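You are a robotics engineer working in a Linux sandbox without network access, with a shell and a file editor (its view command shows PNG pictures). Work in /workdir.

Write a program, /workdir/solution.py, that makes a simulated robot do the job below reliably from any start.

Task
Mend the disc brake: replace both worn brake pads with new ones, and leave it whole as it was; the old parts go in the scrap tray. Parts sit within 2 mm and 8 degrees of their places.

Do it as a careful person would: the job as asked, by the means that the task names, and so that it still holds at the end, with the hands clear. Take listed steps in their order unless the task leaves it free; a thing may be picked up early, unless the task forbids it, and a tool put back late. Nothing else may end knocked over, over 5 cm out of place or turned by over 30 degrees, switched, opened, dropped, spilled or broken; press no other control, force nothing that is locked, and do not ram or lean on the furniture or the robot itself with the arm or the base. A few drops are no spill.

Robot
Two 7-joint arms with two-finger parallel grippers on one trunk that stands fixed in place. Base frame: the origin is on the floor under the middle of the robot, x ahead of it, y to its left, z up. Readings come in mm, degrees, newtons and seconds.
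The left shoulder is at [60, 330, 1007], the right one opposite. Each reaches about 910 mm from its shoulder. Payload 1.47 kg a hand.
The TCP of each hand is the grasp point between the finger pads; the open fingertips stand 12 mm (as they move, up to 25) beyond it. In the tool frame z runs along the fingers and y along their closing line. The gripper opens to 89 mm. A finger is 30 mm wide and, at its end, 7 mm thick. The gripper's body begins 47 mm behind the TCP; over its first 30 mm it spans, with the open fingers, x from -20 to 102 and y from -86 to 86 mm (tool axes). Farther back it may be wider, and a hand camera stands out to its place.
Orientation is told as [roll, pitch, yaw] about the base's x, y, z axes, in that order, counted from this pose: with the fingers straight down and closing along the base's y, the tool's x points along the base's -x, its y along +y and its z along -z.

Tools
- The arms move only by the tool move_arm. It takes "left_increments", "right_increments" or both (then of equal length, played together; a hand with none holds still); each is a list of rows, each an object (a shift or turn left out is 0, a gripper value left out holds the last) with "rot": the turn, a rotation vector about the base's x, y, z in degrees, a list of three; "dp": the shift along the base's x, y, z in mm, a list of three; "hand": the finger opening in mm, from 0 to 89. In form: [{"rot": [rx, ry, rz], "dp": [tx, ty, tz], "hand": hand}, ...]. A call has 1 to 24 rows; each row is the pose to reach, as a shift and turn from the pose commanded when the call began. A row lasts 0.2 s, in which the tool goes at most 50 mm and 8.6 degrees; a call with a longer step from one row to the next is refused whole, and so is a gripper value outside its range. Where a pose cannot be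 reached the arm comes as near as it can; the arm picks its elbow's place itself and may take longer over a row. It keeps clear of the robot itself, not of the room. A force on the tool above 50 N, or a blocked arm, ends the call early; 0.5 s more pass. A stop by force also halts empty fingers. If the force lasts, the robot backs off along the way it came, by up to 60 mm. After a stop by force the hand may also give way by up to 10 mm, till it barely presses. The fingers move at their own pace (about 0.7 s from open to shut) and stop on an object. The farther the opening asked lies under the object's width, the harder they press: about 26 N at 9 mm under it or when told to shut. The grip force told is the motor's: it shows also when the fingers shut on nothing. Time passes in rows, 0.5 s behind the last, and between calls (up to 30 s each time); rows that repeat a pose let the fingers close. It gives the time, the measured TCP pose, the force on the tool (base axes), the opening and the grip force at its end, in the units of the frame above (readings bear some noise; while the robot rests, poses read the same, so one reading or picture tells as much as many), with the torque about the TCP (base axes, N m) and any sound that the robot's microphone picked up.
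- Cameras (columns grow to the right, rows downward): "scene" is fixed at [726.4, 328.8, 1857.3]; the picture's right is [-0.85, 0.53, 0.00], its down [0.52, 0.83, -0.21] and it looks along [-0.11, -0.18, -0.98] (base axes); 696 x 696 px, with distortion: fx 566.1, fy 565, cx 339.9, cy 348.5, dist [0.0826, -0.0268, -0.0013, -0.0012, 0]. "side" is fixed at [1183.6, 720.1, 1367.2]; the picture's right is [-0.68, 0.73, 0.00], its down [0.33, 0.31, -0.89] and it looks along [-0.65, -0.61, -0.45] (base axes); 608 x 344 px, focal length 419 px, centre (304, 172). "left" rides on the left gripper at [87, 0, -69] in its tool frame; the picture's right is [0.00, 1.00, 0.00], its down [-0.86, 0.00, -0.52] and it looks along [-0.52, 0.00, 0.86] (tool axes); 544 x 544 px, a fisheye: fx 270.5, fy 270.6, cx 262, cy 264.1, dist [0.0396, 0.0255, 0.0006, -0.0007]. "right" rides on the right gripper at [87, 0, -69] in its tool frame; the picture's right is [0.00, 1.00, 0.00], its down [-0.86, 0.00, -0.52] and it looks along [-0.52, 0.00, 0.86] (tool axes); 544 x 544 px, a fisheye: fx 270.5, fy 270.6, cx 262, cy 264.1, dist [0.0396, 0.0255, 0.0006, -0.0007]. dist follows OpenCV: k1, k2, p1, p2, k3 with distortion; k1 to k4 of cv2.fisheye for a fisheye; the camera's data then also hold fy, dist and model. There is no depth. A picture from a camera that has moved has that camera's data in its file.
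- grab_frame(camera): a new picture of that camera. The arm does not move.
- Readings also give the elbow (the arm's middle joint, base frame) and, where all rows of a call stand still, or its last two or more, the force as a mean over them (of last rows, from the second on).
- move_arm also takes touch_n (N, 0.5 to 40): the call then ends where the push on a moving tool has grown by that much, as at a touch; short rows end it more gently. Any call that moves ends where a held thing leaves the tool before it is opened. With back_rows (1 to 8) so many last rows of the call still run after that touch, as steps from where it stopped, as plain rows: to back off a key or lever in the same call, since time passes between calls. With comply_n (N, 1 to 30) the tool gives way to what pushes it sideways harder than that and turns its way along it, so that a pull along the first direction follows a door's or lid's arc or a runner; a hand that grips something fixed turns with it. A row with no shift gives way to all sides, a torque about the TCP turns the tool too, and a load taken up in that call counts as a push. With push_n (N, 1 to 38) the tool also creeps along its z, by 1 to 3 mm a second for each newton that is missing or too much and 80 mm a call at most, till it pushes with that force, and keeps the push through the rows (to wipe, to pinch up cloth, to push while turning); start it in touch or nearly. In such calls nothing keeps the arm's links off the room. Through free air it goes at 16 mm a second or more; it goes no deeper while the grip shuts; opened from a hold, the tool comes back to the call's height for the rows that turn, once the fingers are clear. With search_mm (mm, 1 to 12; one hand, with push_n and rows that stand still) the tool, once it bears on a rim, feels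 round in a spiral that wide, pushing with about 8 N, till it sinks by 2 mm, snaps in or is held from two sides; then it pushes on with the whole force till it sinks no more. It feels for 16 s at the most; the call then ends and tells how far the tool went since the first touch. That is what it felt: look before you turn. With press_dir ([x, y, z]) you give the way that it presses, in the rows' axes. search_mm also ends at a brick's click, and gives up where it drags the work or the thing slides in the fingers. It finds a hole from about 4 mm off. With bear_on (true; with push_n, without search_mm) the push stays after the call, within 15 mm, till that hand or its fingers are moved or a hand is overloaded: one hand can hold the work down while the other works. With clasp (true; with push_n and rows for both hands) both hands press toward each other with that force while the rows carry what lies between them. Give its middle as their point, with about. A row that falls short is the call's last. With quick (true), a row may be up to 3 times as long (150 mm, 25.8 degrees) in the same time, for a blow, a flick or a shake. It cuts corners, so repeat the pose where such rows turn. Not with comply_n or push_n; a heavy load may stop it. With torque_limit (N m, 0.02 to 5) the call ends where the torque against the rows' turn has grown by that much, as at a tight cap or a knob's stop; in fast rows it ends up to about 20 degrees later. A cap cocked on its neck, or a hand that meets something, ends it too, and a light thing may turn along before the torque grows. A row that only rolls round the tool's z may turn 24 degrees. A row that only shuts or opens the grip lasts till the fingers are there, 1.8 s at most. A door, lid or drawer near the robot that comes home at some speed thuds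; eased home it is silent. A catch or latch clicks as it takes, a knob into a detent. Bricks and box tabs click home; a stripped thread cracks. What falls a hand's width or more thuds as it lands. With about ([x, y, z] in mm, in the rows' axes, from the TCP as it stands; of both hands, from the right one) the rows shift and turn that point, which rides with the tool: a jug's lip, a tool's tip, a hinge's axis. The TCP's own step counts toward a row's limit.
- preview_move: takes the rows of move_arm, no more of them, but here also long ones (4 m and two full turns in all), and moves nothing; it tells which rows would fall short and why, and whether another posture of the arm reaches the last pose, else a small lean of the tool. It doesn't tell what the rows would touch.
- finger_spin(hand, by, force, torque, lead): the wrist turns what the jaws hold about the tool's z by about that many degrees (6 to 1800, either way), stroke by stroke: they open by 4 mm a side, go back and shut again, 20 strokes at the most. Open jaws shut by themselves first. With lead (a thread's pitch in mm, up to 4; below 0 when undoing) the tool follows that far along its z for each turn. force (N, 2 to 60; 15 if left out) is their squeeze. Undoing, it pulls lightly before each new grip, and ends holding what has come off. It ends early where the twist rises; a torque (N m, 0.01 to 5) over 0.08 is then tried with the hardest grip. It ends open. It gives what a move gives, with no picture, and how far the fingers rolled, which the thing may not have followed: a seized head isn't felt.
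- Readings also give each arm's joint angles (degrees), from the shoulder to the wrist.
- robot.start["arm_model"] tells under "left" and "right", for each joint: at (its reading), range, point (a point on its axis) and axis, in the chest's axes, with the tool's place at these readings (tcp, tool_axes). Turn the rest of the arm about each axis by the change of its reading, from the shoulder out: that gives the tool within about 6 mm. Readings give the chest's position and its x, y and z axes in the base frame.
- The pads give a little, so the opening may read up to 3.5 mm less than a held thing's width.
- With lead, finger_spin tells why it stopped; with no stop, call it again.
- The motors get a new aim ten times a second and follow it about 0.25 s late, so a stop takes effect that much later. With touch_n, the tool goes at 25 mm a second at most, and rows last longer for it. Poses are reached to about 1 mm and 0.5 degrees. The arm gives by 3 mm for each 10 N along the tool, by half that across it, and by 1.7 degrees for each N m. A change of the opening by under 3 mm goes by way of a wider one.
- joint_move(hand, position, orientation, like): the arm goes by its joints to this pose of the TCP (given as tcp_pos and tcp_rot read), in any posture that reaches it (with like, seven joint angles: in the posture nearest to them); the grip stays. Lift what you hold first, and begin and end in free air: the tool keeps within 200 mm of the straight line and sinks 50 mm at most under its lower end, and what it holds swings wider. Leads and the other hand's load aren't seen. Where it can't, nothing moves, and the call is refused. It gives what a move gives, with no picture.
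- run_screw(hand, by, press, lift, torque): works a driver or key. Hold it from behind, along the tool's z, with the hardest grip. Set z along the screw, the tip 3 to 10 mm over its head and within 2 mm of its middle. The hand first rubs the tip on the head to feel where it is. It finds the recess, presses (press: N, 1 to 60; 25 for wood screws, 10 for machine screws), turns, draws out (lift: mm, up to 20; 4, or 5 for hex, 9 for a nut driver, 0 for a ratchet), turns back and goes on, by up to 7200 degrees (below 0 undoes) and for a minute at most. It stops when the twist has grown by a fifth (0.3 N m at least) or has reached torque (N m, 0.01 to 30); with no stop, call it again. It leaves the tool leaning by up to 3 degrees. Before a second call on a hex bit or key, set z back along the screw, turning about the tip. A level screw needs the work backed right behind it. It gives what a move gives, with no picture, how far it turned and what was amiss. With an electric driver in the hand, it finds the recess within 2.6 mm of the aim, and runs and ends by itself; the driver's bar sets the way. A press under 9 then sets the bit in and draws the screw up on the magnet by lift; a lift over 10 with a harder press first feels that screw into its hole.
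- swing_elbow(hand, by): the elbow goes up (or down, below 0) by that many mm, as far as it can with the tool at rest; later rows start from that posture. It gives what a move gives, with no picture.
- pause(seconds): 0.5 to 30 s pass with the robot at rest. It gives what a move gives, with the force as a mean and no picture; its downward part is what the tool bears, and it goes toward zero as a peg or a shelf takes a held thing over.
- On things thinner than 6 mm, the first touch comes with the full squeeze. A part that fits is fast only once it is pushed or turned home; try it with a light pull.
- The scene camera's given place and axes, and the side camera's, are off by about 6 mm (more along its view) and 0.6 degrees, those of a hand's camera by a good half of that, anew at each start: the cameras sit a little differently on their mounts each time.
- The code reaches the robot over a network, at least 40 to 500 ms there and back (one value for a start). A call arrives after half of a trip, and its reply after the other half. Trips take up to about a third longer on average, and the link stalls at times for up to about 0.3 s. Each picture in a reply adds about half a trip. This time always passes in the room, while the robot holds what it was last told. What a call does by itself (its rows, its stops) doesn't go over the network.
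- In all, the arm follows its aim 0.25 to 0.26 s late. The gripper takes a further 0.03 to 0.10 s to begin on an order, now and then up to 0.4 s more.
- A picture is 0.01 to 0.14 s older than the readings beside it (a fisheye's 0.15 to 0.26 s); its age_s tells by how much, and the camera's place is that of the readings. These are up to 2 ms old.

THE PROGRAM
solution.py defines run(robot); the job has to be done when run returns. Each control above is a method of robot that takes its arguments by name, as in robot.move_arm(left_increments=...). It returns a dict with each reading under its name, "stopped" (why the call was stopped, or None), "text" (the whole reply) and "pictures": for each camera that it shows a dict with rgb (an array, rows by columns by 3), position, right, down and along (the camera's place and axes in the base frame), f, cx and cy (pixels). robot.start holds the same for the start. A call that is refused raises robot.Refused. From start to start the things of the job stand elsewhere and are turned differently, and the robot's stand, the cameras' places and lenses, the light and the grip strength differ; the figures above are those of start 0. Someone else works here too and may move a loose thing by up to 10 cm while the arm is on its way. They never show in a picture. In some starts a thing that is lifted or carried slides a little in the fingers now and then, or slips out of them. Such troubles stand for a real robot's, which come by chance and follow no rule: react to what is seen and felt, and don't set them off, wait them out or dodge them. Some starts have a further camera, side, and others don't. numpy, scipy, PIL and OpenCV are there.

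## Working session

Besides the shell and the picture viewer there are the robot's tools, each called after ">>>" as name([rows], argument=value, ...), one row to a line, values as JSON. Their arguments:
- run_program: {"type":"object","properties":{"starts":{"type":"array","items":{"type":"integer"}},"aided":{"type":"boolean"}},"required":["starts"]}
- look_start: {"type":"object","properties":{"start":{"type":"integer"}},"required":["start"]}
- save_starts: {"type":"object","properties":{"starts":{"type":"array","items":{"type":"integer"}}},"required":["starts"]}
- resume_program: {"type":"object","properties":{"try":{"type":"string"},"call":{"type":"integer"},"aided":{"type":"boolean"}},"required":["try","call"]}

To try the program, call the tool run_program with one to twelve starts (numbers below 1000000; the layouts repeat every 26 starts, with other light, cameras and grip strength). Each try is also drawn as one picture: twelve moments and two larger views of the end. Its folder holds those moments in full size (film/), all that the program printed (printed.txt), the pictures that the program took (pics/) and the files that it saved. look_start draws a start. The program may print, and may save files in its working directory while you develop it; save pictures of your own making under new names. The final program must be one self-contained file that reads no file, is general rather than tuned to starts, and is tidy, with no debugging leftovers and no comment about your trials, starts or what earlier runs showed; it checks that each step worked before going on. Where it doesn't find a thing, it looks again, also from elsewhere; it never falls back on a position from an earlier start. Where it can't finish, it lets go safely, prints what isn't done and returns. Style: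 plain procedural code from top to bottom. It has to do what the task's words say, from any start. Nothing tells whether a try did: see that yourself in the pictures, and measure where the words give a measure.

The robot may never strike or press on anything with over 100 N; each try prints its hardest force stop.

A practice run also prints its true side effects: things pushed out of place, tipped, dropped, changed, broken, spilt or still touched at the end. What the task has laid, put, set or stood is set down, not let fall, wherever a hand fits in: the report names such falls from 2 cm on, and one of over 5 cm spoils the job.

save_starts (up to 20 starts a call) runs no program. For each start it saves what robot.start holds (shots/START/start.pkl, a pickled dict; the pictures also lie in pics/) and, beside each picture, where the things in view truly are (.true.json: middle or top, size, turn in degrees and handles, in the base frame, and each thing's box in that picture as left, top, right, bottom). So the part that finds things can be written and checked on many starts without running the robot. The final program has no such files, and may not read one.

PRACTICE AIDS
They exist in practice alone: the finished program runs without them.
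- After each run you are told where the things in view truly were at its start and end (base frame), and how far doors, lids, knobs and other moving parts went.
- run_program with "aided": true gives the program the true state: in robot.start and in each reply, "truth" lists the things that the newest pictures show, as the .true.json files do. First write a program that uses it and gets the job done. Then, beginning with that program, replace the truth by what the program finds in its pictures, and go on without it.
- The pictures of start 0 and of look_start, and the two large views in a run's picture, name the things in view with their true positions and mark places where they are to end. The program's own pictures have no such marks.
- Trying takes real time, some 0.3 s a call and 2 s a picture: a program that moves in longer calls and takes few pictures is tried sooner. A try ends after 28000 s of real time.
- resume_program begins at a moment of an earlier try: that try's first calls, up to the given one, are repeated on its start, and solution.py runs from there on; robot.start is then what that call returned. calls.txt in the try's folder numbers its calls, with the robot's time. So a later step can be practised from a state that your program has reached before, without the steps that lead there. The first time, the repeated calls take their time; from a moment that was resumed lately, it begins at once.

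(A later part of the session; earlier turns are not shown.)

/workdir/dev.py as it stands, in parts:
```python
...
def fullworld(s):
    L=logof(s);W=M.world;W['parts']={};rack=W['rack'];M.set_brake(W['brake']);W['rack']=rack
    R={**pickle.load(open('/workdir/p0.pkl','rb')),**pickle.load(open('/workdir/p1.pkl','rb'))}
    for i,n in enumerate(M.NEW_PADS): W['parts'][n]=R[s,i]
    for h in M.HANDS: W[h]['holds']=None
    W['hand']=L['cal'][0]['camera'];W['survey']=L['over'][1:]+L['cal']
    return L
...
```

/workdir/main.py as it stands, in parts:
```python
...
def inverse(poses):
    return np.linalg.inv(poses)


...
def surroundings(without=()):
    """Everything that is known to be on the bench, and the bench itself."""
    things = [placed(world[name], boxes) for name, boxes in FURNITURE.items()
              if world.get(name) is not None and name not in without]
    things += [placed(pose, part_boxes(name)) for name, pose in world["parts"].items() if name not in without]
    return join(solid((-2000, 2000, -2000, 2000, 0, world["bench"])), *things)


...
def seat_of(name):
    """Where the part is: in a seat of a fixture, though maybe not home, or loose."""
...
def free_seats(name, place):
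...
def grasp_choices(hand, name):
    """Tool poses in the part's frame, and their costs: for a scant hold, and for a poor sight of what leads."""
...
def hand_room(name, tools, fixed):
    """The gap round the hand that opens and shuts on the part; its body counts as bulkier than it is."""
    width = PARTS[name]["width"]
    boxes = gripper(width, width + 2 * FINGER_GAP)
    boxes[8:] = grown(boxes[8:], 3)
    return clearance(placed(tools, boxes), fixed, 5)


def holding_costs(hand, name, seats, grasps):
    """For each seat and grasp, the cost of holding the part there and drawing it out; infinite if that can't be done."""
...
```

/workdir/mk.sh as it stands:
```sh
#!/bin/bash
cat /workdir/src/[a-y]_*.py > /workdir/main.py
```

```bash
cd /workdir && cat src/g_survey.py src/h_parts.py src/i_plan.py
```

```text
# ---------------------------------------------------------------- looking round

def angle_between(first, second):
    return np.degrees(np.arccos(np.clip((unit(first) * unit(second)).sum(-1), -1, 1)))


def look_at(hand, points, distances, earlier=(), without=()):
    """Picture the points from one of the distances, from a side unlike those of the earlier views."""
    middle = points.mean(0)
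    yaw, lean, roll, aim, distance = combinations(range(0, 360, 20), (-40, -20, 0, 20, 40), (-25, 0, 25), (5, 28), distances)
    tools = shift(*middle) @ turn(Z, yaw) @ turn(Y, lean) @ turn(X, roll) @ DOWNWARD
    tools = tools @ shift(*-(world[hand]["lens"] + distance[:, None] * (turn(Y, -aim)[:, :3, 2])).T)
    fixed, load = obstacles(hand), load_of(hand)
    tools = tools[clearance(placed(tools, load), fixed) > FREE_AIR + 6]
    joints, reached = postures(hand, tools)
    reached &= arm_clearance(hand, joints, load, fixed) > FREE_AIR + 6
    tools, joints = tools[reached], joints[reached]
    eyes = carry(tools, world[hand]["lens"][None])[:, 0]
    in_the_way = surroundings(without) if world["surveyed"] else join()
    scores = 3 - 3 * hidden(points, eyes[:, None], in_the_way).mean(1) - length(eyes - middle) / min(distances)
    scores -= np.abs(joints - joints_of(hand)).max(1) / 400 + (angle_between(eyes - middle, Z) / 60) ** 4
    scores += np.minimum(limit_margin(hand, joints), 15) / 60
    scores += np.min([np.minimum(angle_between(eyes - middle, view["given"][:3, 3] - middle), 45) / 30
                      + np.minimum(length(difference(view["tool"], tools)[1]), 80) / 100 for view in earlier] or [0], 0)
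    for choice in np.argsort(-scores)[:6]:
        if route(hand, joints[choice]) is not None:
            travel(hand, joints[choice])
            return picture_at_rest(hand)
    raise Trouble("the %s hand finds no place to look from" % hand)


def picture_at_rest(hand):
    world["readings"] = world["robot"].pause(seconds=0.5)
    return dict(take_picture(hand), tool=tool_pose(hand))


def set_brake(pose):
    world["brake"], world["rack"] = pose, pose @ RACK_BESIDE_BRAKE
    world["parts"].update(zip(WORN_PADS, pose @ SEATS["brake", "pad"][0]))
    world["parts"].update({name: pose @ SEATS["brake", name][0][0] for name in ("spacer", "pin")})


def bolt_points():
    return np.concatenate([carry(world[name], points) for name, points in BOLTS.items()])



def wake(robot):
    """Take in the robot's build and state. Returns the first views."""
    start = robot.start
    chest = shift(*start["chest position"])
    chest[:3, :3] = Rotation.from_matrix(np.array(start["chest axes"]).T).as_matrix()
    world.update(robot=robot, readings=start, chest=chest, bench=BENCH_HEIGHT, surveyed=False, parts={}, held=[])
    for hand in HANDS:
        world[hand] = build_arm(start["arm_model"][hand], chest)
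        world[hand].update(aim=tool_pose(hand), lens=carry(inverse(tool_pose(hand)), start["pictures"][hand]["position"]))
    return [make_view(camera, picture) for camera, picture in start["pictures"].items()]


# ---------------------------------------------------------------- finding the loose parts

CHANCE = np.random.default_rng(1)


def middle_of(name):
    places, halves = part_boxes(name)[:, :3, 3], part_boxes(name)[:, 3, :3]
    return ((places - halves).min(0) + (places + halves).max(0)) / 2


def colour_shares(view, colour, pixels, blur):
    """How surely the pixels show a part of this colour. Dull blue counts for little in front of the blue stand."""
    def shares(shade):
        return sample(cv2.GaussianBlur(colour_map(view, shade), (0, 0), blur), pixels)

    if colour != "blue":
        return shares(colour)
    on_stand = covers(view, pixels, grown(placed(world["brake"], BRAKE), 0.7))
    return np.maximum(shares("blue"), shares("dull blue") * np.where(on_stand, 0.35, 1))


def lines_of_sight(views, colour, middle, spacing, others):
    """Rays round the middle: origins, directions, free lengths and how much each speaks for the colour (-1 to 1)."""
    grid = combinations(*[np.arange(-40, 40, spacing)] * 2).T
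    grid, lines = grid[length(grid) < 40], []
    for view in views:
        eye = eye_pose(view)[:3, 3]
        across = unit(np.cross(middle - eye, view["given"][:3, 1]))
        points = middle + grid @ [across, unit(np.cross(middle - eye, across))]
        pixels, directions = project(view, points), unit(points - eye)
        shares = colour_shares(view, colour, pixels, 0.4 * spacing * view["f"] / length(middle - eye))
        enter, leave = trace(eye, directions, grown(others, -0.5))
        free = np.where((enter < leave) & (enter > 0), enter, 2000).min(1, initial=2000)
        weights = (2 * shares - 1) * inside(view, pixels) * sample(view["free"], pixels) * spacing ** 2
        lines.append(np.c_[np.tile(eye, (len(grid), 1)), directions, free, weights])
    return np.concatenate(lines)


def agreement(name, poses, lines):
    """For each pose of the part, the summed say of the rays that meet its coloured faces, and the most it could be."""
    totals, coloured = [], PARTS[name]["coloured"]
    for some in np.array_split(poses, len(poses) * len(lines) // 30000 + 1):
        enter, leave = trace(carry(inverse(some), lines[:, :3]), lines[:, 3:6] @ some[:, :3, :3], part_boxes(name))
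        depths = np.where(enter < leave, enter, np.inf)
        met = depths[..., :coloured].min(2) < np.minimum(lines[:, 6], depths[..., coloured:].min(2, initial=np.inf))
        totals.append([met @ lines[:, 7], met.sum(1) * np.abs(lines[:, 7]).max()])
    return np.concatenate(totals, 1)


def locate(name, views, near):
    """The pose of a part that lies close to a point, and how well, from 0 to 1, it fits the views."""
    part, centring, others = PARTS[name], shift(*-middle_of(name)), surroundings([name])
    coarse, fine = (lines_of_sight(views, part["colour"], near, spacing, others) for spacing in (5.0, 2.5))

    def unrest(poses):
        return np.maximum(np.abs(clearance(placed(poses @ centring, part["boxes"]), others)) - 0.7, 0)

    def polish(pose):
        values, share = fit_edges(views, lambda values: placed(pose @ nudge(values) @ centring, part["looks"]),
                                  np.zeros(6), np.repeat([0.3, 0.1], 3), others)
        pose = pose @ nudge(values)
        total, most = agreement(name, pose[None] @ centring, fine)[:, 0]
        return pose, share * max(total, 0) / max(most, 100) / (1 + 0.1 * unrest(pose[None])[0])

    poses = shift(*(near + CHANCE.normal(0, 3, (5000, 3))).T)
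    poses[:, :3, :3] = Rotation.from_quat(CHANCE.normal(size=(5000, 4))).as_matrix()
    scores = agreement(name, poses @ centring, coarse)[0]
    for keep, spread, lines in ((80, 3, coarse), (60, 3, coarse), (40, 2, coarse), (30, 1.5, coarse),
                                (16, 1, fine), (10, 0.7, fine), (8, 0.5, fine), (6, 0.3, fine)):
        steps = CHANCE.normal(size=(keep, 24, 6)) * spread * [1, 1, 1, 3, 3, 3] * (np.arange(24) > 0)[:, None]
        trials = (poses[np.argsort(-scores)[:keep], None] @ nudge(steps)).reshape(-1, 4, 4)
        scores = (agreement(name, trials @ centring, lines)[0] * (1 - 0.02 / spread * unrest(trials))).reshape(keep, 24)
        poses, scores = trials[24 * np.arange(keep) + scores.argmax(1)], scores.max(1)
    found = [polish(pose) for pose in poses]
    for _ in range(6):
        found.append(polish(max(found, key=lambda entry: entry[1])[0] @ nudge(CHANCE.normal(size=6) * [1, 1, 1, 3, 3, 3])))
    pose, quality = max(found, key=lambda entry: entry[1])
    world['dbg']=np.array([f[1] for f in found])
    return pose @ centring, quality


def likely_places(name, views):
    """Points on the bench at which the views agree on the part's colour, the likeliest first."""
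    colour, steps = PARTS[name]["colour"], np.arange(-380, 380, 4.0)
    alike = [placed(pose, part_boxes(other)) for other, pose in world["parts"].items()
             if other != name and PARTS[other]["colour"] == colour]
    if colour == "yellow":
        alike.append(placed(world["tray"], TRAY))
    heights = np.array([4.0, 14, 26])
    points = carry(world["brake"], combinations(heights, steps, steps).T[:, [1, 2, 0]]).reshape(3, -1, 3)
    votes, voters = np.zeros((2, 3, len(steps) ** 2))
    for view in views:
        eye, pixels = eye_pose(view)[:3, 3], project(view, points)
        weights = inside(view, pixels) * sample(view["free"], pixels) * 250 / length(points - eye)
        weights *= ~hidden(points[1], eye, surroundings([name]))
        shares = sample(colour_map(view, colour), pixels)
        shares[shares > 0] *= ~covers(view, pixels[shares > 0], grown(join(*alike), 3))
        votes, voters = votes + weights * shares, voters + weights
    blur = (0, PARTS[name]["width"] / 16, PARTS[name]["width"] / 16)
    votes, voters = (gaussian_filter(values.reshape(3, len(steps), -1), blur).ravel() for values in (votes, voters))
    points, scores, places = points.reshape(-1, 3), votes / (voters + 0.3), []
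    scores -= length(points - world["rack"][:3, 3]) / 3000
    while scores.max() > 0.08 and len(places) < 5:
        places.append(points[scores.argmax()]);world.setdefault('dbg2',[]).append(scores.max())
        scores[length((points - places[-1])[:, :2]) < 34] = 0
    return places


# ---------------------------------------------------------------- planning grasps and seats

FINGER_GAP = 3.5
ESCAPES = np.array([distance * unit(Z + lean * turn(Z, yaw)[:3, 0]) for distance in (15, 25, 40, 60, 85)
                    for lean, yaw in [(0, 0)] + [(0.7, yaw) for yaw in range(0, 360, 45)]])


def make_seat(pose, place, out=8 * Z, steps=None, cost=0.0):
    return dict(pose=pose, place=place, out=out, steps=steps, cost=cost)


def fixture_seats(name, place):
    poses, out, steps = SEATS[place, PARTS[name]["kind"]]
    axes = world[place][:3, :3]
    return [make_seat(world[place] @ pose, place, axes @ out, np.array(steps) @ axes.T) for pose in poses]


def seat_of(name):
    """Where the part is: in a seat of a fixture, though maybe not home, or loose."""
    pose = world["parts"][name]
    for seat in fixture_seats(name, "brake") + fixture_seats(name, "rack"):
        offset, twist = difference(seat["pose"], pose)
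        rise = offset @ unit(seat["out"])
        if length(offset - rise * unit(seat["out"])) < 5 and rise < 0.8 * length(seat["out"]) and length(twist) < 15:
            return dict(seat, pose=pose, rise=rise)
    return make_seat(pose, "bench")


def lying(name, spot, lean, yaw):
    """The part's poses with its lowest corner over the spot's level."""
    poses = turn(Z, yaw) @ turn(Y, lean) @ shift(*-middle_of(name))
    boxes = placed(poses, part_boxes(name))
    lowest = (boxes[..., 2, 3] - (np.abs(boxes[..., 2, :3]) * boxes[..., 3, :3]).sum(-1)).min(-1)
    return spot @ shift(0.0, 0.0, -lowest) @ poses


def tray_seats(name):
    """Ways to lay the part in the tray; the flatter it lies when let go, the better."""
    x, y, lean, yaw = combinations((-26, 0, 26), (-11, 0, 11), (-90, -75, -60, -45, -25, 25, 45, 60, 73), range(0, 360, 45))
    poses = lying(name, world["tray"] @ shift(x, y, 4.0), lean, yaw)
    walls = join(placed(world["tray"], TRAY[1:]), surroundings([name, "tray"])[1:])
    gaps = clearance(placed(poses, part_boxes(name)), walls, 6)
    costs = 8 * np.cos(np.radians(lean)) ** 3 + 4 / np.maximum(gaps, 0.1) + 2 * (x == 0)
    return [make_seat(pose, "tray", cost=cost) for pose, cost in zip(poses[gaps > 2], costs[gaps > 2])]


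def bench_seats(name):
    """Ways to lay the part down on bare bench near the rack."""
    places = carry(world["rack"], combinations(range(-150, 151, 30), range(-30, 211, 30), [0]).T)
    ground = places[:, None] + spots(12, (-42, 42, -42, 42, 0, 0))
    wood, seen = np.zeros((2,) + ground.shape[:2])
    for view in world["survey"]:
        pixels = project(view, ground)
        shown = inside(view, pixels) * sample(view["free"], pixels) * ~hidden(ground, eye_pose(view)[:3, 3], surroundings())
        wood, seen = wood + shown * sample(colour_map(view, "wood"), pixels), seen + shown
    room = clearance(placed(shift(*places.T), solid((0, 0, 0, 0, 5, 150))), surroundings([name])[1:], 90)
    room *= (wood / (seen + 0.1)).mean(1) > 0.7
    chosen = []
    while room.max() > 40 and len(chosen) < 6:
        chosen.append(places[room.argmax()])
        room[length(places - chosen[-1]) < 50] = 0
    lean, yaw = combinations(PARTS[name]["rests"], range(0, 360, 30))
    return [make_seat(pose, "bench") for place in chosen for pose in lying(name, shift(*place), lean, yaw)]


def free_seats(name, place):
    if place in ("tray", "bench"):
        return tray_seats(name) if place == "tray" else bench_seats(name)
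    in_the_way = [placed(pose, part_boxes(other)) for other, pose in world["parts"].items() if other != name
                  and (PARTS[other]["kind"] == PARTS[name]["kind"] or seat_of(other)["place"] != "brake")]
    return [seat for seat in fixture_seats(name, place) if clearance(
        placed(shift(*np.outer(seat["out"], [0, 0.5, 1])) @ seat["pose"], part_boxes(name)), join(*in_the_way)).min() > 1.5]


def grasp_choices(hand, name):
    """Tool poses in the part's frame, and their costs: for a scant hold, and for a poor sight of what leads."""
    part = PARTS[name]
    face, tip = spots(1, part["grip"]), tip_length(part["width"])
    tilt, flip, bite, aside = combinations(range(-180, 180, 15), (0, 180), (2.4, 4, 6, 8, 10.5, 13), (-10, -7, -3.5, 0, 3.5, 7, 10))
    grasps = shift(*face.mean(0)) @ turn(Y, tilt) @ shift(aside, 0.0, tip - bite) @ turn(Z, flip) @ DOWNWARD
    local = carry(inverse(grasps), face)
    cover = ((np.abs(local[..., 0]) < np.where(local[..., 2] < tip - 2.5, 15, 12.5)) & (local[..., 2] < tip)).mean(1)
    eyes = carry(grasps, world[hand]["lens"][None])[:, 0]
    sight = angle_between(face.mean(0) - eyes, part["lead"] - eyes)
    costs = 6 * (1 - cover) + np.maximum(8 - sight, 0) / 3 + np.abs(aside) / 25 + np.maximum(8 - bite, 0) / 10
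    return grasps[cover > 0.5], costs[cover > 0.5]


def hand_room(name, tools, fixed):
    """The gap round the hand that opens and shuts on the part; its body counts as bulkier than it is."""
    width = PARTS[name]["width"]
    boxes = gripper(width, width + 2 * FINGER_GAP)
    boxes[8:] = grown(boxes[8:], 3)
    return clearance(placed(tools, boxes), fixed, 5)


def holding_costs(hand, name, seats, grasps):
    """For each seat and grasp, the cost of holding the part there and drawing it out; infinite if that can't be done."""
    fixed, costs = surroundings([name]), np.full((len(seats), len(grasps)), np.inf)
    poses, outs = (np.array([seat[key] for seat in seats]).reshape(shape) for key, shape in (("pose", (-1, 4, 4)), ("out", (-1, 3))))
    s, g = np.nonzero(poses[:, 2, :3] @ grasps[:, :3, 2].T < -0.35)
    gaps = np.full(len(s), np.inf)
    for share in (0, 1, 0.5, 0.2):
        tools = shift(*share * outs[s].T) @ poses[s] @ grasps[g]
        gaps = np.minimum(gaps, np.concatenate([hand_room(name, some, fixed) for some in np.array_split(tools, len(s) // 1000 + 1)]))
        s, g, gaps = s[gaps > 0.3], g[gaps > 0.3], gaps[gaps > 0.3]
    for some in np.array_split(np.arange(len(s)), len(s) // 1000 + 1) if len(s) else ():
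        tools = poses[s[some]] @ grasps[g[some]]
        joints, reached = postures(hand, tools)
        reached &= solve(hand, shift(*(outs[s[some]] + ESCAPES[0]).T) @ tools, joints, 5)[1]
        arm_gaps = clearance(arm_boxes(hand, joints), no_go([name]), 40)
        cost = (3 / (gaps[some] + 0.3) + 20 / np.maximum(arm_gaps, 1) + (angle_between(tools[:, :3, 2], -Z) / 45) ** 2
                + 8 / (np.maximum(limit_margin(hand, joints), 0) + 4))
        costs[s[some], g[some]] = np.where(reached & (arm_gaps > FREE_AIR + 4), cost, np.inf)
    return costs


def way_out(hand, name, seat, grasp):
    """The tool's poses from the seat to free air, and the posture at their end; None if there is no such way."""
    fixed, held = surroundings([name]), placed(inverse(grasp), part_boxes(name))
    start = shift(*seat["out"]) @ seat["pose"] @ grasp
    ends = shift(*ESCAPES.T) @ start
    joints, free = solve(hand, ends, np.repeat(postures(hand, start[None])[0], len(ends), 0), 8)
    load = join(gripper(PARTS[name]["width"], PARTS[name]["width"] + 2 * FINGER_GAP), held)
    free &= arm_clearance(hand, joints, load, no_go([name])) > FREE_AIR + 3
    least = min(clearance(placed(start[None], held), fixed)[0], 1) - 0.5
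    for share in (0.1, 0.25, 0.45, 0.7):
        tools = shift(*share * ESCAPES.T) @ start
        free &= (hand_room(name, tools, fixed) > 1) & (clearance(placed(tools, held), fixed) > least)
    if not free.any():
        return None
    return dict(hand=hand, seat=seat, grasp=grasp, poses=[seat["pose"] @ grasp, start, ends[free.argmax()]], joints=joints[free.argmax()])


def best_transfer(hand, name, seats, whim=0.0):
    """The way by which to take the part (None if it is held), the way by which to put it in a seat, and the cost."""
    held = world[hand]["holds"] == name
    if held:
        grasps, costs = world[hand]["grasp"][None], np.zeros(1)
    else:
        grasps, costs = grasp_choices(hand, name)
        costs = costs + holding_costs(hand, name, [seat_of(name)], grasps)[0] + whim * CHANCE.random(len(costs))
        usable = np.argsort(costs)[:min(np.isfinite(costs).sum(), 20000 // (len(seats) + 1))]
        grasps, costs = grasps[usable], costs[usable]
    table = holding_costs(hand, name, seats, grasps) + costs
    table += (np.array([seat["cost"] for seat in seats]) + whim * CHANCE.random(len(seats)))[:, None]
    for _ in range(40):
        if not np.isfinite(table).any():
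            break
        s, g = np.unravel_index(table.argmin(), table.shape)
        taking = None if held else way_out(hand, name, seat_of(name), grasps[g])
        putting = way_out(hand, name, seats[s], grasps[g])
        if putting and (held or taking):
            return taking, putting, table[s, g]
        table[s if held or taking else slice(None), g] = np.inf
    return None


def with_onward_costs(name, seats, goals):
    """Those of the seats from which one of the goals can be reached, each with that cost added."""
    onward = np.full(len(seats), np.inf)
    for hand in HANDS:
        grasps, costs = grasp_choices(hand, name)
        costs = costs + (holding_costs(hand, name, goals, grasps) + [[goal["cost"]] for goal in goals]).min(0)
        usable = np.argsort(costs)[:min(np.isfinite(costs).sum(), 150)]
        table = holding_costs(hand, name, seats, grasps[usable]) + costs[usable] + 3 * (hand != world["hand"])
        onward = np.minimum(onward, table.min(1, initial=np.inf))
    return [dict(seat, cost=seat["cost"] + cost) for seat, cost in zip(seats, onward) if np.isfinite(cost)]
```

```bash
cd /workdir && cat tail_collect.py dev.py t13.py
```

```text
import pickle, time
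TRUTH=[]
def take_picture(camera):
    r=world["robot"].grab_frame(camera=camera)
    for t in r.get('truth') or []:
        t={k:v for k,v in t.items() if k!='box'}
        if t not in TRUTH: TRUTH.append(t)
    return make_view(camera, r["pictures"][camera])
def run(robot):
    np.set_printoptions(precision=2,suppress=True,linewidth=200)
    V=wake(robot)
    log=dict(start=V[:],truth=TRUTH)
    for t in robot.start['truth']:
        t={k:v for k,v in t.items() if k!='box'}
        if t not in TRUTH: TRUTH.append(t)
    def dump():
        def slim(v): return {k:x for k,x in v.items() if k not in('tone','log')}
        out={k:([slim(v) for v in x] if k not in('truth',) else x) for k,x in log.items()}
        out['world']={k:v for k,v in world.items() if k not in('robot','dbg')}
        out['world']['readings']={k:v for k,v in world['readings'].items() if k!='pictures'}
        pickle.dump(out,open('log.pkl','wb'))
    try:
        for h in HANDS:
            up=world['bench']+TALLEST+60-world[h]['aim'][2,3]
            if up>0: slide(h,shift(0,0,up)@world[h]['aim'])
        B,sc=find_brake(V);print('brake',B[:3,3],sc);set_brake(B)
        cost={h:max(length(p-world[h]['points'][0]) for p in (B[:3,3],))-(15 if h=='right' else 0) for h in HANDS}
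        hand=min(cost,key=cost.get); 
        if cost['right']<620: hand='right'
        other=HANDS[1-HANDS.index(hand)];print(cost,hand)
        stand_by(other)
        O=[take_picture('scene')]
        O.append(look_at(hand,bolt_points(),(420,480,540)))
        O.append(look_at(hand,carry(B,[[20,120,60]]),(420,480,540),O[1:]))
        log['over']=O
        B,sc=find_brake(V+O);set_brake(B);print('brake',B[:3,3],sc)
        for n,f in (('tray',find_tray),('bottle',find_bottle),('leaflet',find_leaflet)):
            world[n],sc=f(V+O);print(n,None if world[n] is None else (inverse(B)@world[n])[:3,3],sc)
        for t in TRUTH:
            if 'bottle' in t['name']: world['bottle']=shift(*t['centre'][:2],820.)
        if world['leaflet'] is None or world['bottle'] is None: return
        world['surveyed']=True
        C=[];log['cal']=C
        for i in range(5): C.append(look_at(hand,bolt_points(),(210,260),C))
        B,sc=find_brake(C);set_brake(B);print('brake',B[:3,3],sc)
        print(calibrate(hand,C),world['brake'][:3,3],(inverse(world['brake'])@world['rack'])[:3,3],np.degrees(np.arctan2(world['brake'][1,0],world['brake'][0,0])))
        for i,t in enumerate([t for t in TRUTH if t['name']=='new brake pad'][:2]):
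            P=[];log['pad%d'%i]=P
            pts=np.array(t['centre'])+combinations((-15,0,15),(-15,0,15),[6]).T
            for k in range(3): P.append(look_at(hand,pts,(130,170),P))
        stand_by(hand)
    finally: dump()
import lib, numpy as np, cv2, itertools
from lib import start, frame_true, save, grid, loadpic
np.set_printoptions(precision=2,suppress=True,linewidth=200)
def wire(im,c,boxes,col,scale=1,off=(0,0)):
    for b in boxes:
        for ax in range(3):
            for s in itertools.product((-1,1),repeat=2):
                w=np.zeros((8,3));w[:,ax]=np.linspace(-1,1,8);w[:,[a for a in range(3) if a!=ax]]=s
                P=(w*b[3,:3])@b[:3,:3].T+b[:3,3]
                if ((P-c['position'])@c['along']).min()<10: continue
                uv=(lib.project(c,P)+.5)*scale-.5+off
                if np.abs(uv).max()<5000: cv2.polylines(im,[np.int32(uv*8)],False,col,1,cv2.LINE_AA,3)
import main as M
def oldview(path,tool=None,opening=89):
    c=loadpic(path); cam=c.get('camera') or path.split('_')[-1][:-4]
    g=M.shift(*c['position']); g[:3,:3]=M.Rotation.from_matrix(np.stack([c['right'],c['down'],c['along']],1)).as_matrix()
    t=g@M.inverse(CAM)
    M.tool_pose=lambda h:t; M.opening_of=lambda h:opening
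    return M.make_view(cam,c)
CAM=M.shift(87.,0,-69); CAM[:3,:3]=M.Rotation.from_matrix(np.array([[0,1,0],[-0.856,0,-0.517],[-0.517,0,0.856]]).T).as_matrix()
def asdict(v):
    e=M.eye_pose(v); c=dict(v); c['position']=e[:3,3]; c['right'],c['down'],c['along']=e[:3,:3].T; return c
def closeup(v,target,mm=70,size=480,boxes=(),others=None,gamma=0.6,wires=(),text=None):
    c=asdict(v); target=np.array(target,float); d=np.linalg.norm(c['position']-target)
    w=lib.virt(c,target,-c['down'],size*d/mm,(size,size)); im=(255*(w['rgb']/255.)**gamma).astype(np.uint8)
    for b in boxes:
        i,wh,ax=M.outer_edges(b); P=M.box_points(b,i,wh)
        P=P[M.outline(v,b,P,b[i,:3,ax],M.join() if others is None else others)[0]]
        for u in lib.project(w,P) if len(P) else []:
            if abs(u).max()<5000: cv2.circle(im,(int(u[0]*8),int(u[1]*8)),int(8*size/400),(255,255,0),-1,cv2.LINE_AA,3)
    for b in wires: wire(im,w,b,(0,255,0))
    if text: cv2.putText(im,text,(3,16),0,0.5,(255,255,255),1,cv2.LINE_AA)
    return im
def boot(s):
    st=start(s);W=M.world;W.clear();W['readings']=st;W['bench']=820.
    chest=M.shift(*st['chest position']);chest[:3,:3]=np.array(st['chest axes']).T;W['chest']=chest
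    for h in M.HANDS: W[h]=M.build_arm(st['arm_model'][h],chest)
    return st
def yawof(T): return np.degrees(np.arctan2(T[1,0],T[0,0]))
def wrap(a,p=360): return (a+p/2)%p-p/2
def alltruth(s):
    d={}
    for k in (s%26,s%26+26):
        if k<46:
            for n,v in frame_true(k)[2].items():
                if len(v)>len(d.get(n,[])): d[n]=v
    return d
import pickle, glob
def loadlog(run):
    L=pickle.load(open(glob.glob(f'/workdir/runs/{run}/log.pkl')[0],'rb'))
    M.world.clear();M.world.update(L['world'])
    for k,vs in L.items():
        if k in('world','truth'): continue
        for v in vs: M.develop(v) if hasattr(M,'develop') else v.update(tone=16*np.sqrt(v['rgb'].astype(np.float32)),log=np.log(cv2.GaussianBlur(v['rgb'].astype(np.float32),(0,0),0.7)+8))
    return L
def truebrake(s):
    O,a,d=frame_true(s%26); return M.shift(*O,820.)@M.turn(M.Z,a)
def logof(s): return loadlog(('013' if s in(0,2,3,4,5,6,7,8,9,10) else '014' if s<18 else '015')+'_start%d'%s)
def truepads(L): return [t for t in L['truth'] if t['name']=='new brake pad'][:2]
def fullworld(s):
    L=logof(s);W=M.world;W['parts']={};rack=W['rack'];M.set_brake(W['brake']);W['rack']=rack
    R={**pickle.load(open('/workdir/p0.pkl','rb')),**pickle.load(open('/workdir/p1.pkl','rb'))}
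    for i,n in enumerate(M.NEW_PADS): W['parts'][n]=R[s,i]
    for h in M.HANDS: W[h]['holds']=None
    W['hand']=L['cal'][0]['camera'];W['survey']=L['over'][1:]+L['cal']
    return L
def gdesc(name,G):
    face=M.spots(1,M.PARTS[name]['grip']).mean(0); c=M.carry(M.inverse(G),face)
    return 'th%d%s bite%.1f as%.0f'%(round(np.degrees(np.arctan2(-G[0,2],-G[2,2]))),'f' if G[1,1]<0 else ' ',M.tip_length(M.PARTS[name]['width'])-c[2],c[0])
from dev import *
import sys,time
def desc(name,r):
    if r is None: return 'NONE'
    t,p,c=r;W=M.world
    g=[M.hand_room(name,w['poses'][0][None],M.surroundings([name]))[0] for w in(t,p)]
    loc=M.inverse(W['brake'])@p['seat']['pose']
    return f"{c:.1f} {gdesc(name,t['grasp'])} gap {g[0]:.1f}/{g[1]:.1f} u{loc[0,3]:.0f} zz{loc[2,2]:.1f} J4 {t['joints'][3]:.0f}/{p['joints'][3]:.0f}"
for s in map(int,sys.argv[1:]):
    L=fullworld(s);W=M.world;h=W['hand'];t0=time.time();print('==',s,h)
    for name,place in [(n,'rack') for n in M.NEW_PADS+['pin','spacer']]+[(n,'tray') for n in M.WORN_PADS]+[(n,'brake') for n in M.NEW_PADS+['spacer','pin']]:
        seats=M.free_seats(name,place); r=M.best_transfer(h,name,seats); txt=desc(name,r)
        if r is None:
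            r=M.best_transfer(M.other_hand(h),name,seats); txt+=' | other '+desc(name,r)
            if place=='rack':
                sp=M.with_onward_costs(name,M.free_seats(name,'bench'),seats); r2=M.best_transfer(h,name,sp); txt+=' | via(%d) '%len(sp)+desc(name,r2)
        if r is not None: W['parts'][name]=r[1]['seat']['pose']
        elif seats: W['parts'][name]=seats[0]['pose']
        if r is not None and place=='tray':
            P=r[1]['seat']['pose'];c=M.carry(P,M.middle_of(name));W['parts'][name]=M.lying(name,M.shift(c[0],c[1],824.),-93,np.degrees(np.arctan2(P[1,1],P[0,1]))-90)
        print('  ',name[:10].ljust(10),place[:4],txt)
    print('   t %.0f'%(time.time()-t0),flush=True)
```

View /workdir/start0/pics/000_scene.png

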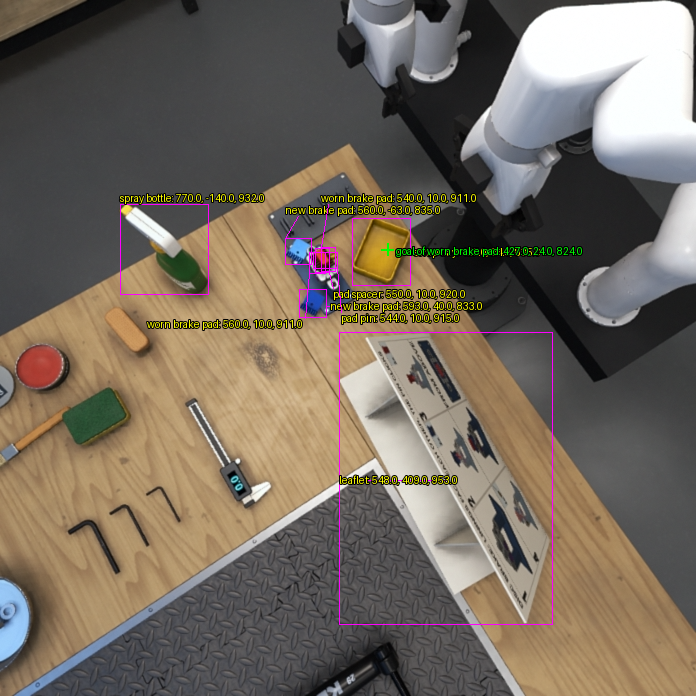

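```bash
cd /workdir && cat start0/pics/000_scene.json | head -50; ls start0/pics; cat shots/0/pics/*scene*.true.json | python3 -c "
import json,sys
d=json.load(sys.stdin)
print(json.dumps(d)[:3000])"; ls runs; cat lib.py | head -80
```

```text
{"position": [726.4, 328.8, 1857.3], "right": [-0.8484, 0.5294, 0.0], "down": [0.5177, 0.8296, -0.2091], "along": [-0.1107, -0.1774, -0.9779], "f": 566.1, "cx": 339.9, "cy": 348.5, "fy": 565.0, "dist": [0.0826, -0.0268, -0.0013, -0.0012, 0], "model": "radial", "age_s": 0.031}000_left.json
000_left.png
000_right.json
000_right.png
000_scene.json
000_scene.png
000_side.json
000_side.png
{"time_s": 0.0, "things": [{"name": "pad spacer", "centre": [550.0, 10.0, 920.0], "size": [28.0, 14.0, 52.0], "yaw": -90.0, "tilt": 0, "foot_top_z": [894.0, 946.0], "box": [315, 248, 329, 272]}, {"name": "new brake pad", "centre": [560.0, -63.0, 835.0], "size": [34.0, 14.0, 42.0], "yaw": 117.0, "tilt": 95, "foot_top_z": [826.0, 844.0], "box": [285, 238, 311, 264]}, {"name": "new brake pad", "centre": [593.0, 40.0, 833.0], "size": [34.0, 14.0, 42.0], "yaw": 117.0, "tilt": 113, "foot_top_z": [818.0, 848.0], "box": [299, 289, 326, 317]}, {"name": "pad pin", "centre": [544.0, 10.0, 915.0], "size": [11.0, 11.0, 47.0], "yaw": -90.0, "tilt": 90, "foot_top_z": [909.0, 921.0], "box": [313, 252, 337, 268]}, {"name": "worn brake pad", "centre": [560.0, 10.0, 911.0], "size": [34.0, 13.0, 42.0], "yaw": -90.0, "tilt": 0, "foot_top_z": [890.0, 932.0], "box": [309, 252, 325, 273]}, {"name": "worn brake pad", "centre": [540.0, 10.0, 911.0], "size": [34.0, 13.0, 42.0], "yaw": 90.0, "tilt": 0, "foot_top_z": [890.0, 932.0], "box": [321, 247, 335, 271]}, {"name": "scrap", "top": [427.0, 24.0, 824.0], "size": [104.0, 74.0], "yaw": 36.0}, {"name": "scrap tray", "centre": [427.0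, 24.0, 835.0], "size": [110.0, 80.0, 30.0], "yaw": 36.0, "tilt": 0, "foot_top_z": [820.0, 850.0], "box": [352, 218, 410, 285]}, {"name": "leaflet", "centre": [548.0, 409.0, 953.0], "size": [420.0, 193.0, 265.0], "yaw": -94.0, "tilt": 0, "foot_top_z": [820.0, 1085.0], "box": [339, 332, 552, 624]}, {"name": "spray bottle trigger", "centre": [780.0, -169.0, 1000.0], "handles": [[783.0, -175.0, 995.0]], "moves": "turns", "axis": [0.94, 0.34, 0.0], "pivot": [779.0, -165.0, 1023.0], "now": -0.0, "shut_open": [0.0, 20.0]}, {"name": "spray bottle", "centre": [770.0, -140.0, 932.0], "size": [99.0, 52.0, 225.0], "yaw": 110.0, "tilt": 0, "foot_top_z": [820.0, 1045.0], "box": [120, 204, 208, 294]}]}
003_start0
004_start15
005_start9
006_start6
007_start6
008_start6
009_start6
011_start0
011_start3
012_start0
013_start0
013_start1
013_start10
013_start11
013_start2
013_start3
013_start4
013_start5
013_start6
013_start7
013_start8
013_start9
014_start1
014_start11
014_start12
014_start13
014_start14
014_start15
014_start16
014_start17
015_start18
015_start19
015_start20
015_start21
015_start22
015_start23
015_start24
015_start25
import pickle, json, glob, numpy as np, cv2
def start(s): return pickle.load(open(f'/workdir/shots/{s}/start.pkl','rb'))
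def truth(s):
    allt=[]
    for f in glob.glob(f'/workdir/shots/{s}/pics/*.true.json'):
        for t in json.load(open(f))['things']:
            t=dict(t); t.pop('box',None)
            if t not in allt: allt.append(t)
    return allt
def project(c,P):
    P=np.atleast_2d(np.asarray(P,float))-np.asarray(c['position'])
    x=P@np.asarray(c['right']);y=P@np.asarray(c['down']);z=P@np.asarray(c['along'])
    fy=c.get('fy',c['f']); m=c.get('model')
    if m=='fisheye':
        r=np.hypot(x,y)+1e-12; th=np.arctan2(r,z); k=c['dist']
        td=th*(1+k[0]*th**2+k[1]*th**4+k[2]*th**6+k[3]*th**8)
        a=x/r*td;b=y/r*td
    else:
        a=x/z;b=y/z
        if 'dist' in c:
            k=c['dist'];r2=a*a+b*b;g=1+k[0]*r2+k[1]*r2**2+k[4]*r2**3
            a,b=a*g+2*k[2]*a*b+k[3]*(r2+2*a*a), b*g+k[2]*(r2+2*b*b)+2*k[3]*a*b
    return np.stack([c['f']*a+c['cx'],fy*b+c['cy']],-1)
def save(n,rgb): cv2.imwrite(n,np.ascontiguousarray(rgb[...,::-1]))
def loadpic(p):
    c=json.load(open(p.replace('.png','.json')))
    c={k:(np.array(v) if isinstance(v,list) else v) for k,v in c.items()}
    c['rgb']=cv2.imread(p)[...,::-1].copy()
    return c
def ortho(c,ctr,half,res=2.0,z=None):
    n=int(2*half*res)
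    u=(np.arange(n)-n/2+.5)/res
    X,Y=np.meshgrid(u,u)
    P=np.stack([ctr[0]-Y,ctr[1]-X,np.full_like(X,ctr[2])],-1).reshape(-1,3)
    uv=project(c,P).reshape(n,n,2).astype(np.float32)
    return cv2.remap(c['rgb'],uv[...,0],uv[...,1],cv2.INTER_CUBIC)
def crop(c,P,half=80,scale=6,gamma=1.0):
    u,v=project(c,P)[0]
    M=np.array([[scale,0,(half-u)*scale],[0,scale,(half-v)*scale]],float)
    im=cv2.warpAffine(c['rgb'],M,(int(2*half*scale),)*2,flags=cv2.INTER_CUBIC)
    if gamma!=1: im=(255*(im/255.)**gamma).astype(np.uint8)
    return im
def grid(ims,n):
    ims=list(ims)
    while len(ims)%n: ims.append(ims[0]*0)
    return np.vstack([np.hstack(ims[i:i+n]) for i in range(0,len(ims),n)])
from scipy.spatial.transform import Rotation as Rot
R0=np.diag([-1.,1,-1])
def rpy2R(r): return Rot.from_euler('xyz',r,degrees=True).as_matrix()@R0
def virt(c,target,up,f,size):
    # re-render as a pinhole camera looking at target
    a=np.array(target,float)-c['position'];a/=np.linalg.norm(a)
    r=np.cross(a,up);r/=np.linalg.norm(r);d=np.cross(a,r)
    W,H=size
    X,Y=np.meshgrid((np.arange(W)-W/2)/f,(np.arange(H)-H/2)/f)
    P=c['position']+100*(a+X[...,None]*r+Y[...,None]*d)
    uv=project(c,P.reshape(-1,3)).reshape(H,W,2).astype(np.float32)
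    return dict(rgb=cv2.remap(c['rgb'],uv[...,0],uv[...,1],cv2.INTER_CUBIC),position=c['position'],right=r,down=d,along=a,f=f,cx=W/2,cy=H/2)
def planeview(c,o,ex,ey,xr,yr,res,gamma=1,gridstep=10):
    # picture on the plane o+x*ex+y*ey; y upward
    xs=np.arange(xr[0],xr[1],1/res);ys=np.arange(yr[1],yr[0],-1/res)
    X,Y=np.meshgrid(xs,ys)
    P=np.array(o,float)+X[...,None]*np.array(ex)+Y[...,None]*np.array(ey)
    uv=project(c,P.reshape(-1,3)).reshape(*X.shape,2).astype(np.float32)
    im=cv2.remap(c['rgb'],uv[...,0],uv[...,1],cv2.INTER_CUBIC)
    im=(255*(im/255.)**gamma).astype(np.uint8)
    if gridstep:
        ov=im.copy()
        for x in np.arange(np.ceil(xr[0]/gridstep)*gridstep,xr[1],gridstep):
            u=int(round((x-xr[0])*res));cv2.line(ov,(u,0),(u,im.shape[0]),(0,255,0),1)
        for y in np.arange(np.ceil(yr[0]/gridstep)*gridstep,yr[1],gridstep):
            v=int(round((yr[1]-y)*res));cv2.line(ov,(0,v),(im.shape[1],v),(0,255,0),1)
        im=cv2.addWeighted(ov,0.35,im,0.65,0)
        for x in np.arange(np.ceil(xr[0]/gridstep)*gridstep,xr[1],gridstep):
            u=int(round((x-xr[0])*res));cv2.putText(im,'%g'%x,(u+1,12),0,0.38,(255,255,0),1)
        for y in np.arange(np.ceil(yr[0]/gridstep)*gridstep,yr[1],gridstep):
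            v=int(round((yr[1]-y)*res));cv2.putText(im,'%g'%y,(0,v-1),0,0.38,(255,255,0),1)
    return im
def frame_true(s):
    T=truth(s);d={}
```

```bash
cd /workdir && ./mk.sh && cat > t14.py <<'E'
from dev import *
import sys
s=int(sys.argv[1]);L=fullworld(s);W=M.world;h=W['hand']
for name in M.NEW_PADS:
    P=W['parts'][name];print(name,(M.inverse(W['brake'])@P))
    G,c=M.grasp_choices(h,name)
    fixed=M.surroundings([name])
    th=np.round(np.degrees(np.arctan2(-G[:,0,2],-G[:,2,2])))
    room=M.hand_room(name,P@G,fixed)
    hc=M.holding_costs(h,name,[M.seat_of(name)],G)[0]
    seats=M.free_seats(name,'rack')
    rc=M.holding_costs(h,name,seats,G)
    rroom=np.array([M.hand_room(name,st['pose']@G,fixed) for st in seats])
    for t in np.unique(th):
        for f in (1,-1):
            k=(th==t)&(np.sign(G[:,1,1])==f)
            if k.any() and (room[k].max()>0 or rroom[:,k].max()>0): print(t,f,k.sum(),'room %.1f n=%d'%(room[k].max(),(room[k]>.3).sum()),'ok',np.isfinite(hc[k]).sum(),'| rack room',rroom[:,k].max(1).round(1),np.isfinite(rc[:,k]).sum(1),'both',(np.isfinite(hc[k])&np.isfinite(rc[:,k]).any(0)).sum())
E
OMP_NUM_THREADS=1 python3 t14.py 6
```

```text
first new pad [[   0.19   -0.77    0.62 -164.09]
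 [  -0.31   -0.64   -0.7  -164.36]
 [   0.93   -0.06   -0.36   16.3 ]
 [   0.      0.      0.      1.  ]]
-75.0 -1 42 room -202.4 n=0 ok 0 | rack room [ 5.   4.5 -0.6  3. ] [0 0 0 0] both 0
-60.0 -1 42 room -202.8 n=0 ok 0 | rack room [5.  4.5 5.  4.5] [5 0 5 0] both 0
-45.0 1 42 room -196.5 n=0 ok 0 | rack room [5.  5.  5.  4.5] [40 37 40  0] both 0
-45.0 -1 42 room -196.5 n=0 ok 0 | rack room [5.  5.  5.  4.5] [40 38 40  0] both 0
-30.0 1 42 room -176.6 n=0 ok 0 | rack room [5.  5.  5.  4.5] [42 41 42 41] both 0
-30.0 -1 42 room -176.6 n=0 ok 0 | rack room [5.  5.  5.  4.5] [42 41 42 41] both 0
-15.0 1 42 room -148.1 n=0 ok 0 | rack room [5. 5. 5. 5.] [42 42 42 42] both 0
-15.0 -1 42 room -144.2 n=0 ok 0 | rack room [5. 5. 5. 5.] [42 42 42 42] both 0
-0.0 1 42 room -134.8 n=0 ok 0 | rack room [5. 5. 5. 5.] [42 42 42 42] both 0
-0.0 -1 42 room -101.8 n=0 ok 0 | rack room [5. 5. 5. 5.] [42 42 42 42] both 0
15.0 1 42 room -111.8 n=0 ok 0 | rack room [5. 5. 5. 5.] [42 42 42 42] both 0
15.0 -1 42 room -66.6 n=0 ok 0 | rack room [5. 5. 5. 5.] [42 42 42 42] both 0
30.0 1 42 room -87.1 n=0 ok 0 | rack room [5.  5.  4.6 5. ] [42 42 42 42] both 0
30.0 -1 42 room -36.7 n=0 ok 0 | rack room [5.  5.  4.6 5. ] [42 42 42 42] both 0
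45.0 1 42 room -60.4 n=0 ok 0 | rack room [4.5 5.  4.6 5. ] [39 42  0 42] both 0
45.0 -1 42 room -8.1 n=0 ok 0 | rack room [4.5 5.  4.6 5. ] [36 42  0 42] both 0
60.0 1 42 room -29.2 n=0 ok 0 | rack room [4.5 5.  4.6 5. ] [0 5 0 5] both 0
60.0 -1 42 room 2.8 n=4 ok 0 | rack room [-14.4 -10.  -12.4 -10. ] [0 0 0 0] both 0
75.0 1 42 room 3.2 n=3 ok 3 | rack room [ 4.5  5.  -1.7  5. ] [0 0 0 0] both 0
75.0 -1 42 room 3.2 n=3 ok 3 | rack room [-38.9 -38.9 -38.9 -38.9] [0 0 0 0] both 0
90.0 1 42 room 2.1 n=5 ok 5 | rack room [-19.3 -14.  -21.8 -14. ] [0 0 0 0] both 0
90.0 -1 42 room 2.1 n=5 ok 5 | rack room [-62. -62. -62. -62.] [0 0 0 0] both 0
105.0 1 42 room 1.9 n=8 ok 8 | rack room [-47.4 -47.4 -47.4 -47.4] [0 0 0 0] both 0
105.0 -1 42 room 1.9 n=8 ok 8 | rack room [-88.6 -88.6 -88.6 -88.6] [0 0 0 0] both 0
120.0 1 42 room 2.0 n=4 ok 4 | rack room [-87.7 -87.7 -87.7 -87.7] [0 0 0 0] both 0
120.0 -1 42 room 2.0 n=4 ok 4 | rack room [-106. -106. -106. -106.] [0 0 0 0] both 0
135.0 1 42 room 2.0 n=2 ok 2 | rack room [-124.5 -124.5 -124.5 -124.5] [0 0 0 0] both 0
135.0 -1 42 room 2.0 n=2 ok 2 | rack room [-124.5 -124.5 -124.5 -124.5] [0 0 0 0] both 0
150.0 1 42 room 1.7 n=3 ok 3 | rack room [-149.8 -149.8 -149.8 -149.8] [0 0 0 0] both 0
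165.0 1 42 room 0.9 n=3 ok 0 | rack room [-161.8 -161.8 -161.8 -161.8] [0 0 0 0] both 0
second new pad [[   0.09   -0.28    0.96   41.47]
 [  -0.02   -0.96   -0.28 -140.  ]
 [   1.      0.01   -0.09    3.61]
 [   0.      0.      0.      1.  ]]
-75.0 -1 42 room -202.1 n=0 ok 0 | rack room [ 5.   4.5 -1.3  4.5] [0 0 0 0] both 0
-60.0 -1 42 room -194.9 n=0 ok 0 | rack room [5.  4.5 5.  4.5] [5 0 5 0] both 0
-45.0 1 42 room -174.0 n=0 ok 0 | rack room [5.  5.  5.  4.5] [40 38 40  0] both 0
-45.0 -1 42 room -174.0 n=0 ok 0 | rack room [5.  5.  5.  4.5] [40 38 40  0] both 0
-30.0 1 42 room -148.8 n=0 ok 0 | rack room [5.  5.  5.  4.5] [42 41 42 41] both 0
-30.0 -1 42 room -140.9 n=0 ok 0 | rack room [5.  5.  5.  4.5] [42 41 42 41] both 0
-15.0 1 42 room -134.8 n=0 ok 0 | rack room [5. 5. 5. 5.] [42 42 42 42] both 0
-15.0 -1 42 room -97.8 n=0 ok 0 | rack room [5. 5. 5. 5.] [42 42 42 42] both 0
-0.0 1 42 room -111.2 n=0 ok 0 | rack room [5. 5. 5. 5.] [42 42 42 42] both 0
-0.0 -1 42 room -65.3 n=0 ok 0 | rack room [5. 5. 5. 5.] [42 42 42 42] both 0
15.0 1 42 room -86.7 n=0 ok 0 | rack room [5. 5. 5. 5.] [42 42 42 42] both 0
15.0 -1 42 room -74.4 n=0 ok 0 | rack room [5. 5. 5. 5.] [42 42 42 42] both 0
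30.0 1 42 room -79.8 n=0 ok 0 | rack room [5.  5.  4.6 5. ] [42 42 42 42] both 0
30.0 -1 42 room -79.8 n=0 ok 0 | rack room [5.  5.  4.6 5. ] [42 42 42 42] both 0
45.0 1 42 room -83.1 n=0 ok 0 | rack room [4.5 5.  4.6 5. ] [39 42  0 42] both 0
45.0 -1 42 room -83.1 n=0 ok 0 | rack room [4.5 5.  4.6 5. ] [39 42  0 42] both 0
60.0 1 42 room -57.2 n=0 ok 0 | rack room [4.5 5.  4.6 5. ] [0 5 0 5] both 0
75.0 1 42 room -44.8 n=0 ok 0 | rack room [ 4.5  5.  -1.7  0.9] [0 0 0 0] both 0
90.0 -1 42 room 3.2 n=4 ok 0 | rack room [-62. -62. -62. -62.] [0 0 0 0] both 0
105.0 -1 42 room 3.0 n=8 ok 2 | rack room [-88.6 -88.6 -88.6 -88.6] [0 0 0 0] both 0
120.0 1 42 room 2.6 n=3 ok 1 | rack room [-87.7 -87.7 -87.7 -87.7] [0 0 0 0] both 0
120.0 -1 42 room 2.6 n=3 ok 3 | rack room [-106. -106. -106. -106.] [0 0 0 0] both 0
135.0 1 42 room 2.4 n=3 ok 0 | rack room [-124.5 -124.5 -124.5 -124.5] [0 0 0 0] both 0
```

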